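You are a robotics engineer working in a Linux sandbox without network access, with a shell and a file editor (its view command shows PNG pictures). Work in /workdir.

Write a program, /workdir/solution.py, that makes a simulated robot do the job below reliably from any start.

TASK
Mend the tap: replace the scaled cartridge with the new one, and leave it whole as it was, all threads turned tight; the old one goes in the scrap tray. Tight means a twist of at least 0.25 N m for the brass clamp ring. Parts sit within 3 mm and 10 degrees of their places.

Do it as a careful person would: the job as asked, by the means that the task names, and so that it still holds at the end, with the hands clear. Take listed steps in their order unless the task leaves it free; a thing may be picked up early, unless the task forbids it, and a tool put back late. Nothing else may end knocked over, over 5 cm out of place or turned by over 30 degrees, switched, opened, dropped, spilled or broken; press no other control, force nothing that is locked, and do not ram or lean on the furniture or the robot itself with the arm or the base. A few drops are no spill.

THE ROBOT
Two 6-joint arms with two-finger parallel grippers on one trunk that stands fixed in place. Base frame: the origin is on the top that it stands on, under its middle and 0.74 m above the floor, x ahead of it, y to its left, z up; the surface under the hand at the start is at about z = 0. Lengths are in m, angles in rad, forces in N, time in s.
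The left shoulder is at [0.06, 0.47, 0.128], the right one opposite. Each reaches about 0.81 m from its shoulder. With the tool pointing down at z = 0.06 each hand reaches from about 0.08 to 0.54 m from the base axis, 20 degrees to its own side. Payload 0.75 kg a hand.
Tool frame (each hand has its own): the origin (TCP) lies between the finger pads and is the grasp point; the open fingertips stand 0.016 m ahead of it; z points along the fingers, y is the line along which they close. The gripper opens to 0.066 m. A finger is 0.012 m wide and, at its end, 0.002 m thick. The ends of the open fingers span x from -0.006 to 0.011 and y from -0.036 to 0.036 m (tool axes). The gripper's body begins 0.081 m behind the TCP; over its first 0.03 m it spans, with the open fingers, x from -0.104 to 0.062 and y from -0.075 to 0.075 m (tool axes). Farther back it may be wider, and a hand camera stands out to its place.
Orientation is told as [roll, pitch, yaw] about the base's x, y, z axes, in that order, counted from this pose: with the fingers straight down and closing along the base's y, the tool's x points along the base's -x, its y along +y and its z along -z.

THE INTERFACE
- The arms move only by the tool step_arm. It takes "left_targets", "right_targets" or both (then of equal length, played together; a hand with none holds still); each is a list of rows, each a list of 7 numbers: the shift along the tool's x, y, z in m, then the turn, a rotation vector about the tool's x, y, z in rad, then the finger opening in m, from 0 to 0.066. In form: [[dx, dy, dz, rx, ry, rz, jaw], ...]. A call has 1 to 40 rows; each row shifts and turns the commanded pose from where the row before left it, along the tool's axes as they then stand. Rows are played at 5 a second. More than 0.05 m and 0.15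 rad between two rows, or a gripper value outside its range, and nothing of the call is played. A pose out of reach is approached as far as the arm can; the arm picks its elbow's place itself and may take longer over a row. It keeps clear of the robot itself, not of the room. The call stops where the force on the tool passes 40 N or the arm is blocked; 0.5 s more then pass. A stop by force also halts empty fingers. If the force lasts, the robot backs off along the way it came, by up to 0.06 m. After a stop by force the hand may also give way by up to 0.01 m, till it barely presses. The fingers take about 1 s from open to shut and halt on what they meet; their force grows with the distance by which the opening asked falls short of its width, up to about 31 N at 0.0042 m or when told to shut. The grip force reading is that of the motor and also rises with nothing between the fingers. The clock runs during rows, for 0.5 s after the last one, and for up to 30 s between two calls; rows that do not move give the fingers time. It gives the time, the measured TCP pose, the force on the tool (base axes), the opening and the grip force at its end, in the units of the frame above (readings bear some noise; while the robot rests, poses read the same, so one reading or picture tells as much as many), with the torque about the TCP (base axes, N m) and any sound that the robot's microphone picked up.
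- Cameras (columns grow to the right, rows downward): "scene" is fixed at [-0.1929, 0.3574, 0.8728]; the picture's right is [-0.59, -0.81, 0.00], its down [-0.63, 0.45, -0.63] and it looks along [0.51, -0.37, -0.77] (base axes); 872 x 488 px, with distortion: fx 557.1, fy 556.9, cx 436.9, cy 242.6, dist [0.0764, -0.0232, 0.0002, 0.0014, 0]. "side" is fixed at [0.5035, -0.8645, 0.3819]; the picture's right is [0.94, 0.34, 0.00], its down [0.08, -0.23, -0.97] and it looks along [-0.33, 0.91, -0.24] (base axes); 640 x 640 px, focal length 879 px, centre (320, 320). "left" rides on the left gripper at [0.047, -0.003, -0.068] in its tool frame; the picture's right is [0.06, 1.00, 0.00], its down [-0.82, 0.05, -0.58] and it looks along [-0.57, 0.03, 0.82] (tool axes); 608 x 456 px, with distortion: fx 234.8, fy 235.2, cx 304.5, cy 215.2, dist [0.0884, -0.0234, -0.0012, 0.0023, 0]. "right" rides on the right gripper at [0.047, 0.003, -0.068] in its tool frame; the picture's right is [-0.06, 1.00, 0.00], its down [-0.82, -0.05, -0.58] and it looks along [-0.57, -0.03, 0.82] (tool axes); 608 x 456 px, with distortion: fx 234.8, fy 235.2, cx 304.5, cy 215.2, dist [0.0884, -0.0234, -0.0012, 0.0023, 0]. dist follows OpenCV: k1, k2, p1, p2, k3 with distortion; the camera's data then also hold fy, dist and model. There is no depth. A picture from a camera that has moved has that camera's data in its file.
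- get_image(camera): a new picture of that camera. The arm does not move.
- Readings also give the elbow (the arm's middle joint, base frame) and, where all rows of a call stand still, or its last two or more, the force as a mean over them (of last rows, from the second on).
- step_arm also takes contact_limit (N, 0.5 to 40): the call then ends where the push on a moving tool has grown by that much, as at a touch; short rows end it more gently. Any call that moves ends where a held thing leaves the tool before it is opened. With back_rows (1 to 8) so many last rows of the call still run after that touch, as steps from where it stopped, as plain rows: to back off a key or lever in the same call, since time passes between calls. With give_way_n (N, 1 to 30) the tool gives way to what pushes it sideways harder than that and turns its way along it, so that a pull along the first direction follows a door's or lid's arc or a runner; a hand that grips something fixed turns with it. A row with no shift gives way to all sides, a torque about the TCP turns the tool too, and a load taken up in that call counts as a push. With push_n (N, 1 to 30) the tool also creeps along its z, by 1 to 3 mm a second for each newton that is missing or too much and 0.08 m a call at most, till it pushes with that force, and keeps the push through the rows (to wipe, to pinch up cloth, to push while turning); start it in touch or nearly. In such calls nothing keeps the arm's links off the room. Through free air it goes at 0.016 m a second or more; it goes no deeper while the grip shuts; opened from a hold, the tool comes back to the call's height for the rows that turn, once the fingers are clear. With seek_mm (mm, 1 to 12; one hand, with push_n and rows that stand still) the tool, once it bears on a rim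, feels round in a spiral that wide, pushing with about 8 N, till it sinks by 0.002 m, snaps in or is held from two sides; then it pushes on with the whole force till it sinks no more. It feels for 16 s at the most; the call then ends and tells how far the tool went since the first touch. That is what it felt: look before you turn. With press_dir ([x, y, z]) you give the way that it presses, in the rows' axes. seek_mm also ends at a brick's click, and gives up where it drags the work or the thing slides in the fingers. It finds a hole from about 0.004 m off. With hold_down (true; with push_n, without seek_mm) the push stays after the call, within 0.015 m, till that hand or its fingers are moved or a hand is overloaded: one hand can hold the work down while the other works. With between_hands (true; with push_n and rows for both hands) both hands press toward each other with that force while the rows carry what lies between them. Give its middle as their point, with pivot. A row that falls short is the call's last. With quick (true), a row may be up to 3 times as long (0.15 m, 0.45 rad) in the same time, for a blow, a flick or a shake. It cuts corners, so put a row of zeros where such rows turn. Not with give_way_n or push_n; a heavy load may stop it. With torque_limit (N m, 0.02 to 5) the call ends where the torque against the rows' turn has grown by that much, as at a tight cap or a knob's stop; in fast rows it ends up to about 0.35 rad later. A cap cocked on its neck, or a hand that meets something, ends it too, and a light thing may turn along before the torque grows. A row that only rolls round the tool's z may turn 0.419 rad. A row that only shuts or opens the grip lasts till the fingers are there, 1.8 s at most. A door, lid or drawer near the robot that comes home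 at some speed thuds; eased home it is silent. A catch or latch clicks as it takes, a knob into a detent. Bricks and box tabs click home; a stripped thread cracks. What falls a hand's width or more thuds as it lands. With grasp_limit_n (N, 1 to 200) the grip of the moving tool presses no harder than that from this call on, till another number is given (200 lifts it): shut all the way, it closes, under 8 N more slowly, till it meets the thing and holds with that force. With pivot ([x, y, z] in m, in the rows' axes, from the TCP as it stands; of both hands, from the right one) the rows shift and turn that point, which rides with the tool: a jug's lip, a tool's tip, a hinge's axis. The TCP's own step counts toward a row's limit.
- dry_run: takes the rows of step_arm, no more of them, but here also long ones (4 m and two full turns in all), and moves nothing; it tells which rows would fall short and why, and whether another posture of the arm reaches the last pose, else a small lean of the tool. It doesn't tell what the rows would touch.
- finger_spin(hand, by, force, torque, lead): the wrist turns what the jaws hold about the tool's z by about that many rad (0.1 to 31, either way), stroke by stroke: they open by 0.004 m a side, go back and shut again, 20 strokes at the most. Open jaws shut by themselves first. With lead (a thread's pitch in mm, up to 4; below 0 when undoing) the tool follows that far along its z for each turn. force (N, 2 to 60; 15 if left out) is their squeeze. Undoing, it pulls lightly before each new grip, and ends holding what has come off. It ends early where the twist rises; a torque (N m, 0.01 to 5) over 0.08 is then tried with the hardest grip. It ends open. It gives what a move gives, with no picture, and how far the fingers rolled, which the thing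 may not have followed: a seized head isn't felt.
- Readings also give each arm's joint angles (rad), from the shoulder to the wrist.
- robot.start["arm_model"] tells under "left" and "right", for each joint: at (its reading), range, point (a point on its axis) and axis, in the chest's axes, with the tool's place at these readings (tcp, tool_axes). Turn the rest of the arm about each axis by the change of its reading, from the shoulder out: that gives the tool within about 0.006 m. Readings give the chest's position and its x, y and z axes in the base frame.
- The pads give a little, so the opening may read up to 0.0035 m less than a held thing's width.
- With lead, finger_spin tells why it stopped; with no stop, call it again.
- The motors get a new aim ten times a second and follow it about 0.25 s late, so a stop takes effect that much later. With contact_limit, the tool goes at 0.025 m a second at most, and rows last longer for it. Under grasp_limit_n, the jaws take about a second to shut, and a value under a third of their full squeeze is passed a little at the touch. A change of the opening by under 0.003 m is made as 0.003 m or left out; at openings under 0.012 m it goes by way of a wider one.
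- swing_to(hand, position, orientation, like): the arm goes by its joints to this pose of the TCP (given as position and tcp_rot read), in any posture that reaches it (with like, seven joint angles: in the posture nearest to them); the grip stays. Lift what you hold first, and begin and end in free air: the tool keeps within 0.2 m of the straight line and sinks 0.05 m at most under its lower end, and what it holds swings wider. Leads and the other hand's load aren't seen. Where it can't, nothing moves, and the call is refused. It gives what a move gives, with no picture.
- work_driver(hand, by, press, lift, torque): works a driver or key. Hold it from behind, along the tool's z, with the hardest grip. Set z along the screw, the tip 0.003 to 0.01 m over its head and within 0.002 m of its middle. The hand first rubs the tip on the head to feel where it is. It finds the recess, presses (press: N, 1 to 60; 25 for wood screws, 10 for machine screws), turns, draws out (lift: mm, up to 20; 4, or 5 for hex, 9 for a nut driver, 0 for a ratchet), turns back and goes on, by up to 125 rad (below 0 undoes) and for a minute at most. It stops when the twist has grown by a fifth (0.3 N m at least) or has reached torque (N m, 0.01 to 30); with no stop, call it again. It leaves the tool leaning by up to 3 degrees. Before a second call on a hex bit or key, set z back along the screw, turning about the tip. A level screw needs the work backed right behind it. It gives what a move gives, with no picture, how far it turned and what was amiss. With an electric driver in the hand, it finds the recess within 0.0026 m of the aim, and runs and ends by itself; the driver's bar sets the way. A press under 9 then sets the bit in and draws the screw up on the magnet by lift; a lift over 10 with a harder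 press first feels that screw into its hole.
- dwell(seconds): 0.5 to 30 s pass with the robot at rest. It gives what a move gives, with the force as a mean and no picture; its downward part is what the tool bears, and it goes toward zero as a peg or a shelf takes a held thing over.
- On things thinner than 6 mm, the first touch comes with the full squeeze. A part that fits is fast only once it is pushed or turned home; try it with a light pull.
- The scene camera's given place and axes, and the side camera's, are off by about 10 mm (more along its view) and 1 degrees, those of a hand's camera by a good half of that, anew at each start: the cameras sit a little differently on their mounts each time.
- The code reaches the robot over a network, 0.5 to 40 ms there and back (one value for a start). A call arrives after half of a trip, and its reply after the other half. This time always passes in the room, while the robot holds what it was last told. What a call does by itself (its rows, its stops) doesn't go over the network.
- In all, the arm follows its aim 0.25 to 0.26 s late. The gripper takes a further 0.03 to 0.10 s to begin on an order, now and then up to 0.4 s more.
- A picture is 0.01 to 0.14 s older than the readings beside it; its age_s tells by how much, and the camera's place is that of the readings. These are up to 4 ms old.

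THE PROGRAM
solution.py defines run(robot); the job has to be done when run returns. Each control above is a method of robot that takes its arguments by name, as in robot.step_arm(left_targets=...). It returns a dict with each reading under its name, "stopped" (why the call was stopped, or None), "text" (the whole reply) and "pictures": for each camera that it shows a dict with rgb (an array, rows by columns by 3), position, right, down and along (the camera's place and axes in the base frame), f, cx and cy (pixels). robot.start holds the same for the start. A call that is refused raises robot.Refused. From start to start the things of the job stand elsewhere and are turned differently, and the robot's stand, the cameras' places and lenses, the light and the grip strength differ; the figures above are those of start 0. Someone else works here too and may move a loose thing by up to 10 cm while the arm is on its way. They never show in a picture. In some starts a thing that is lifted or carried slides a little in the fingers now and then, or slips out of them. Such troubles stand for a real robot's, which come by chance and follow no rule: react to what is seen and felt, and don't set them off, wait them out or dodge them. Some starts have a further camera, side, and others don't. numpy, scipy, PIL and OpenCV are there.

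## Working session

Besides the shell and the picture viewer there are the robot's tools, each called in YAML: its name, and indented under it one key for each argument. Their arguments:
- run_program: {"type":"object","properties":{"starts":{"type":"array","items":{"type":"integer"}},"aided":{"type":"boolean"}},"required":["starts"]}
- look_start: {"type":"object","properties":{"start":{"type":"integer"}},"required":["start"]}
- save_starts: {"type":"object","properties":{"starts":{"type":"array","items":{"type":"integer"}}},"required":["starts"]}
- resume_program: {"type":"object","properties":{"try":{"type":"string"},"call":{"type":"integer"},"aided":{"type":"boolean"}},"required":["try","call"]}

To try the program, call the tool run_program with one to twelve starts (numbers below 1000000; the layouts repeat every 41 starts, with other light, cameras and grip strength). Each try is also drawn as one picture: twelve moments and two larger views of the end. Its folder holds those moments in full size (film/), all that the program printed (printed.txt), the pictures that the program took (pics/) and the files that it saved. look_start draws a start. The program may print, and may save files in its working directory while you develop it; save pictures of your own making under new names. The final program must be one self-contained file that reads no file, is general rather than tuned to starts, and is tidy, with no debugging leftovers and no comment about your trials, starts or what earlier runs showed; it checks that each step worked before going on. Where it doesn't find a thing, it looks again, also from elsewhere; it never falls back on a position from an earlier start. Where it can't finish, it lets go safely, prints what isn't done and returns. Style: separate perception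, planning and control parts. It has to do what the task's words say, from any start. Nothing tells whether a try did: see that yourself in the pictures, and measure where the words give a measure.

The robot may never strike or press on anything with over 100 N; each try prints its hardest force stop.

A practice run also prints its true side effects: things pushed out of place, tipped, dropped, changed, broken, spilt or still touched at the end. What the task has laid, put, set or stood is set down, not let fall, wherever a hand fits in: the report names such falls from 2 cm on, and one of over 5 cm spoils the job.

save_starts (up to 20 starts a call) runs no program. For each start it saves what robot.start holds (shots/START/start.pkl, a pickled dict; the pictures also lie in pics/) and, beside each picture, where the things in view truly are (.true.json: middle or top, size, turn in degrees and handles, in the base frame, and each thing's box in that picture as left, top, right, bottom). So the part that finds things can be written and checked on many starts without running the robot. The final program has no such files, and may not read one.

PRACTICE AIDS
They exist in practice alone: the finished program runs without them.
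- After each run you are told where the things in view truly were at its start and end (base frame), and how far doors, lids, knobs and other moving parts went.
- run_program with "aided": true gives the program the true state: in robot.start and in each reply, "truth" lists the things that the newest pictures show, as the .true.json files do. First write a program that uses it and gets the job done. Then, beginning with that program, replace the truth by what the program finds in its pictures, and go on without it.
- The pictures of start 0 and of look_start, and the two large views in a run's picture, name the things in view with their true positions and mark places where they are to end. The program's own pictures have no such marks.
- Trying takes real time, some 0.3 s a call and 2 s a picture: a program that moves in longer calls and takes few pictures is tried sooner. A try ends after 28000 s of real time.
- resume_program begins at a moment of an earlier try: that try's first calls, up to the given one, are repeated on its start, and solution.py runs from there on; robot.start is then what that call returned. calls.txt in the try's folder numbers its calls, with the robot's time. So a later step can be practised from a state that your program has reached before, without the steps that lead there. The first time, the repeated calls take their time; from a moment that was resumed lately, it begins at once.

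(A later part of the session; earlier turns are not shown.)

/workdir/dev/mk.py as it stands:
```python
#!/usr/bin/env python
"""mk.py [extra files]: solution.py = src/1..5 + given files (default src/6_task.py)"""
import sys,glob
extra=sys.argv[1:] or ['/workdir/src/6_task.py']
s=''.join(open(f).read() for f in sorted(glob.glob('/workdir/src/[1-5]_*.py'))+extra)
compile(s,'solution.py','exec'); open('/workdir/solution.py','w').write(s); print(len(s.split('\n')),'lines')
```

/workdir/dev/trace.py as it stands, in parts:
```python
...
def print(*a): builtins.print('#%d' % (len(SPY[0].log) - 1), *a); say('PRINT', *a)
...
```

```bash
cd /workdir && grep swing_to runs/040_start261/calls.txt | tr '\n' ';'; echo; awk '$2>=700 && $2<=1010' runs/040_start261/calls.txt | awk '{printf "%s:%s:%s ", $1,$2,substr($4,1,2)}'
```

```text
1 1.0 s swing_to;2 1.7 s swing_to;220 373.4 s swing_to;361 634.9 s swing_to;560 1021.1 s swing_to;631 1094.6 s swing_to;
393:705.5:st 394:709.2:st 395:712.1:st 396:712.1:ge 397:713.9:st 398:717.0:st 399:719.3:st 400:719.3:ge 401:720.3:st 402:723.4:st 403:724.3:st 404:724.3:ge 405:725.3:st 406:728.4:st 407:729.3:st 408:729.3:ge 409:730.3:st 410:733.4:st 411:734.3:st 412:734.3:ge 413:748.1:st 414:752.6:st 415:753.9:st 416:753.9:ge 417:755.3:st 418:756.2:st 419:756.2:ge 420:757.2:st 421:758.2:st 422:759.5:st 423:763.3:st 424:765.9:st 425:766.8:st 426:774.5:st 427:777.0:st 428:777.0:ge 429:785.3:st 430:785.3:ge 431:786.9:st 432:786.9:ge 433:788.3:st 434:789.2:st 435:790.1:st 436:790.1:ge 437:791.4:st 438:792.3:st 439:793.6:st 440:794.5:st 441:795.6:st 442:797.7:st 443:798.7:st 444:806.4:st 445:807.4:st 446:809.1:st 447:817.2:st 448:823.8:st 449:824.7:st 450:824.7:ge 451:825.7:st 452:826.7:st 453:827.6:st 454:828.7:st 455:829.6:st 456:830.7:st 457:832.0:st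 458:832.0:ge 459:833.2:st 460:841.2:st 461:842.3:st 462:842.3:ge 463:843.3:st 464:846.6:st 465:847.7:st 466:847.7:ge 467:848.7:st 468:853.2:st 469:854.3:st 470:854.3:ge 471:855.3:st 472:858.4:st 473:859.3:st 474:859.3:ge 475:860.2:st 476:863.4:st 477:864.3:st 478:864.3:ge 479:878.1:st 480:885.2:st 481:886.1:st 482:891.5:st 483:895.4:st 484:895.4:ge 485:896.9:st 486:897.8:st 487:898.7:st 488:899.7:st 489:900.6:st 490:900.6:ge 491:901.6:st 492:902.6:st 493:903.5:st 494:904.4:st 495:905.3:st 496:906.6:st 497:908.0:st 498:911.1:st 499:912.0:st 500:912.0:ge 501:913.8:st 502:914.7:st 503:915.6:st 504:916.6:st 505:917.5:st 506:919.0:st 507:919.9:st 508:920.8:st 509:921.8:st 510:922.7:st 511:923.6:st 512:924.5:st 513:925.8:st 514:927.1:st 515:927.1:ge 516:928.2:st 517:934.8:st 518:935.7:st 519:935.7:ge 520:937.1:st 521:938.1:st 522:939.0:st 523:939.0:ge 524:940.0:st 525:941.0:st 526:942.3:st 527:943.2:st 528:944.1:st 529:952.8:st 530:956.8:st 531:957.7:st 532:958.8:st 533:962.3:st 534:963.6:st 535:964.5:st 536:965.5:st 537:974.0:st 538:977.9:st 539:978.8:st 540:979.9:st 541:983.5:st 542:984.4:st 543:985.3:st 544:986.2:st 545:987.5:st 546:988.4:st 547:989.4:st 548:997.9:st 549:1001.8:st 550:1002.7:st 551:1004.0:st 552:1007.5:st 553:1008.5:st 554:1009.4:st 
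```

```bash
cd /workdir && python - <<'E'
import re
for r,y in (('030_start128',184),('030_start144',201),('030_start154',203),('035_start207',190),('035_start212',200),('037_start224',188),('031_start171',243),('031_start182',348),('035_start208',338),('035_start213',144),('035_start215',332)):
    t=open(f'runs/{r}/dev.txt').read(); t=t[t.rindex('_screw_down'):]; t=t[:t.index('_tighten')]
    ends=[float(x) for x in re.findall(r'roll -324.0 at (\S+)',t)]
    print(r,'end angle',y,'turned till snug %.0f'%sum(162-e for e in ends))
E
awk '$1>=555 && $1<=590' runs/040_start261/calls.txt | awk '{printf "%s:%s:%s ", $1,$2,substr($4,1,2)}'
```

```text
030_start128 end angle 184 turned till snug 1106
030_start144 end angle 201 turned till snug 1095
030_start154 end angle 203 turned till snug 1090
035_start207 end angle 190 turned till snug 1106
035_start212 end angle 200 turned till snug 1089
037_start224 end angle 188 turned till snug 1108
031_start171 end angle 243 turned till snug 1107
031_start182 end angle 348 turned till snug 1092
035_start208 end angle 338 turned till snug 1102
035_start213 end angle 144 turned till snug 1146
035_start215 end angle 332 turned till snug 1101
555:1010.3:st 556:1011.9:st 557:1012.8:st 558:1013.7:st 559:1020.3:st 560:1021.1:sw 561:1022.0:st 562:1023.1:st 563:1023.8:st 564:1024.7:st 565:1025.6:st 566:1027.0:st 567:1027.9:st 568:1028.6:st 569:1029.3:st 570:1030.0:st 571:1030.7:st 572:1031.5:st 573:1032.2:st 574:1032.9:st 575:1033.6:st 576:1034.3:st 577:1035.2:st 578:1036.3:st 579:1037.7:st 580:1038.8:st 581:1041.1:st 582:1043.4:st 583:1043.4:ge 584:1044.8:st 585:1045.8:st 586:1046.7:st 587:1047.6:st 588:1048.5:st 589:1048.5:ge 590:1049.5:st 
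```

```bash
cd /workdir && cat > solution.py <<'E'
def run(robot):
    print({k: robot.start[k] for k in ('time', 'right_moment', 'right_width', 'right_position')})
E
```

```text
(no output)
```

resume_program:
  try: "040_start261"
  call: 576

```text
start 261: the program ran to its end; ended at 1034 s after 0 calls; force stops 0; side effects: tp ring is still touched; picture: runs/041_start261/film.png
truly, at the start (base frame, m): spare basin tap middle [0.198, -0.061, 0.055], turned -69.0 degrees; new cartridge middle [0.336, 0.177, 0.037], turned 13.0 degrees; chrome dome middle [0.217, -0.054, 0.117], turned -69.0 degrees; chrome lever middle [0.18, -0.068, 0.15], turned -69.0 degrees; scrap top [0.274, -0.285, 0.004], turned -85.0 degrees; scrap tray middle [0.274, -0.285, 0.018], turned -85.0 degrees; tap leaflet middle [0.571, 0.044, 0.133], turned -86.0 degrees; cartridge board middle [0.318, 0.277, 0.004], turned -115.0 degrees; blue shorts middle [0.539, -0.349, 0.033], its own corners (two of the hem, then the upper outer ends) [[0.493, -0.339, 0.001], [0.502, -0.469, 0.001], [0.607, -0.467, 0.006], [0.632, -0.319, 0.002]], the middle of its top edge [0.559, -0.425, 0.001], 18% lying open
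truly, at the end (base frame, m): spare basin tap middle [0.198, -0.062, 0.055], turned -69.0 degrees; new cartridge middle [0.218, -0.056, 0.118], turned -69.0 degrees; brass clamp ring middle [0.217, -0.055, 0.113], turned -15.0 degrees; chrome dome middle [0.36, -0.153, 0.019], turned -90.0 degrees; chrome lever middle [0.107, -0.198, 0.009], turned -118.0 degrees; scaled cartridge middle [0.274, -0.286, 0.038], turned -87.0 degrees; scrap top [0.274, -0.285, 0.004], turned -85.0 degrees; scrap tray middle [0.274, -0.285, 0.018], turned -85.0 degrees; cartridge board middle [0.318, 0.277, 0.004], turned -115.0 degrees; tap leaflet middle [0.571, 0.044, 0.133], turned -86.0 degrees; iron middle [0.14, 0.82, 0.215], turned 70.0 degrees; blue shorts middle [0.539, -0.349, 0.033], its own corners (two of the hem, then the upper outer ends) [[0.493, -0.339, 0.001], [0.502, -0.469, 0.001], [0.607, -0.467, 0.006], [0.632, -0.319, 0.002]], the middle of its top edge [0.559, -0.425, 0.001], 18% lying open
{'time': 1034.3, 'right_moment': [0.4, -0.08, 0.68], 'right_width': 0.0486, 'right_position': [0.2158, -0.0476, 0.1214]}
```

```bash
cd /workdir && python dev/mk.py && cmp solution.py runs/040_start261/solution.py && echo "solution.py is the tested one again"
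```

```text
2246 lines
solution.py is the tested one again
```

```bash
cd /workdir && cmp solution.py runs/040_start269/solution.py && python -c "import solution; print(callable(solution.run))" && wc -l solution.py && cat runs/040_start*/printed.txt | sort | uniq -c
```

```text
True
2245 solution.py
     12 The tap is mended.
      3 Trouble: the clamp ring slipped out of the fingers.
      2 Trouble: the lever slipped out of the fingers.
      1 Trouble: the scaled cartridge slipped out of the fingers.
```

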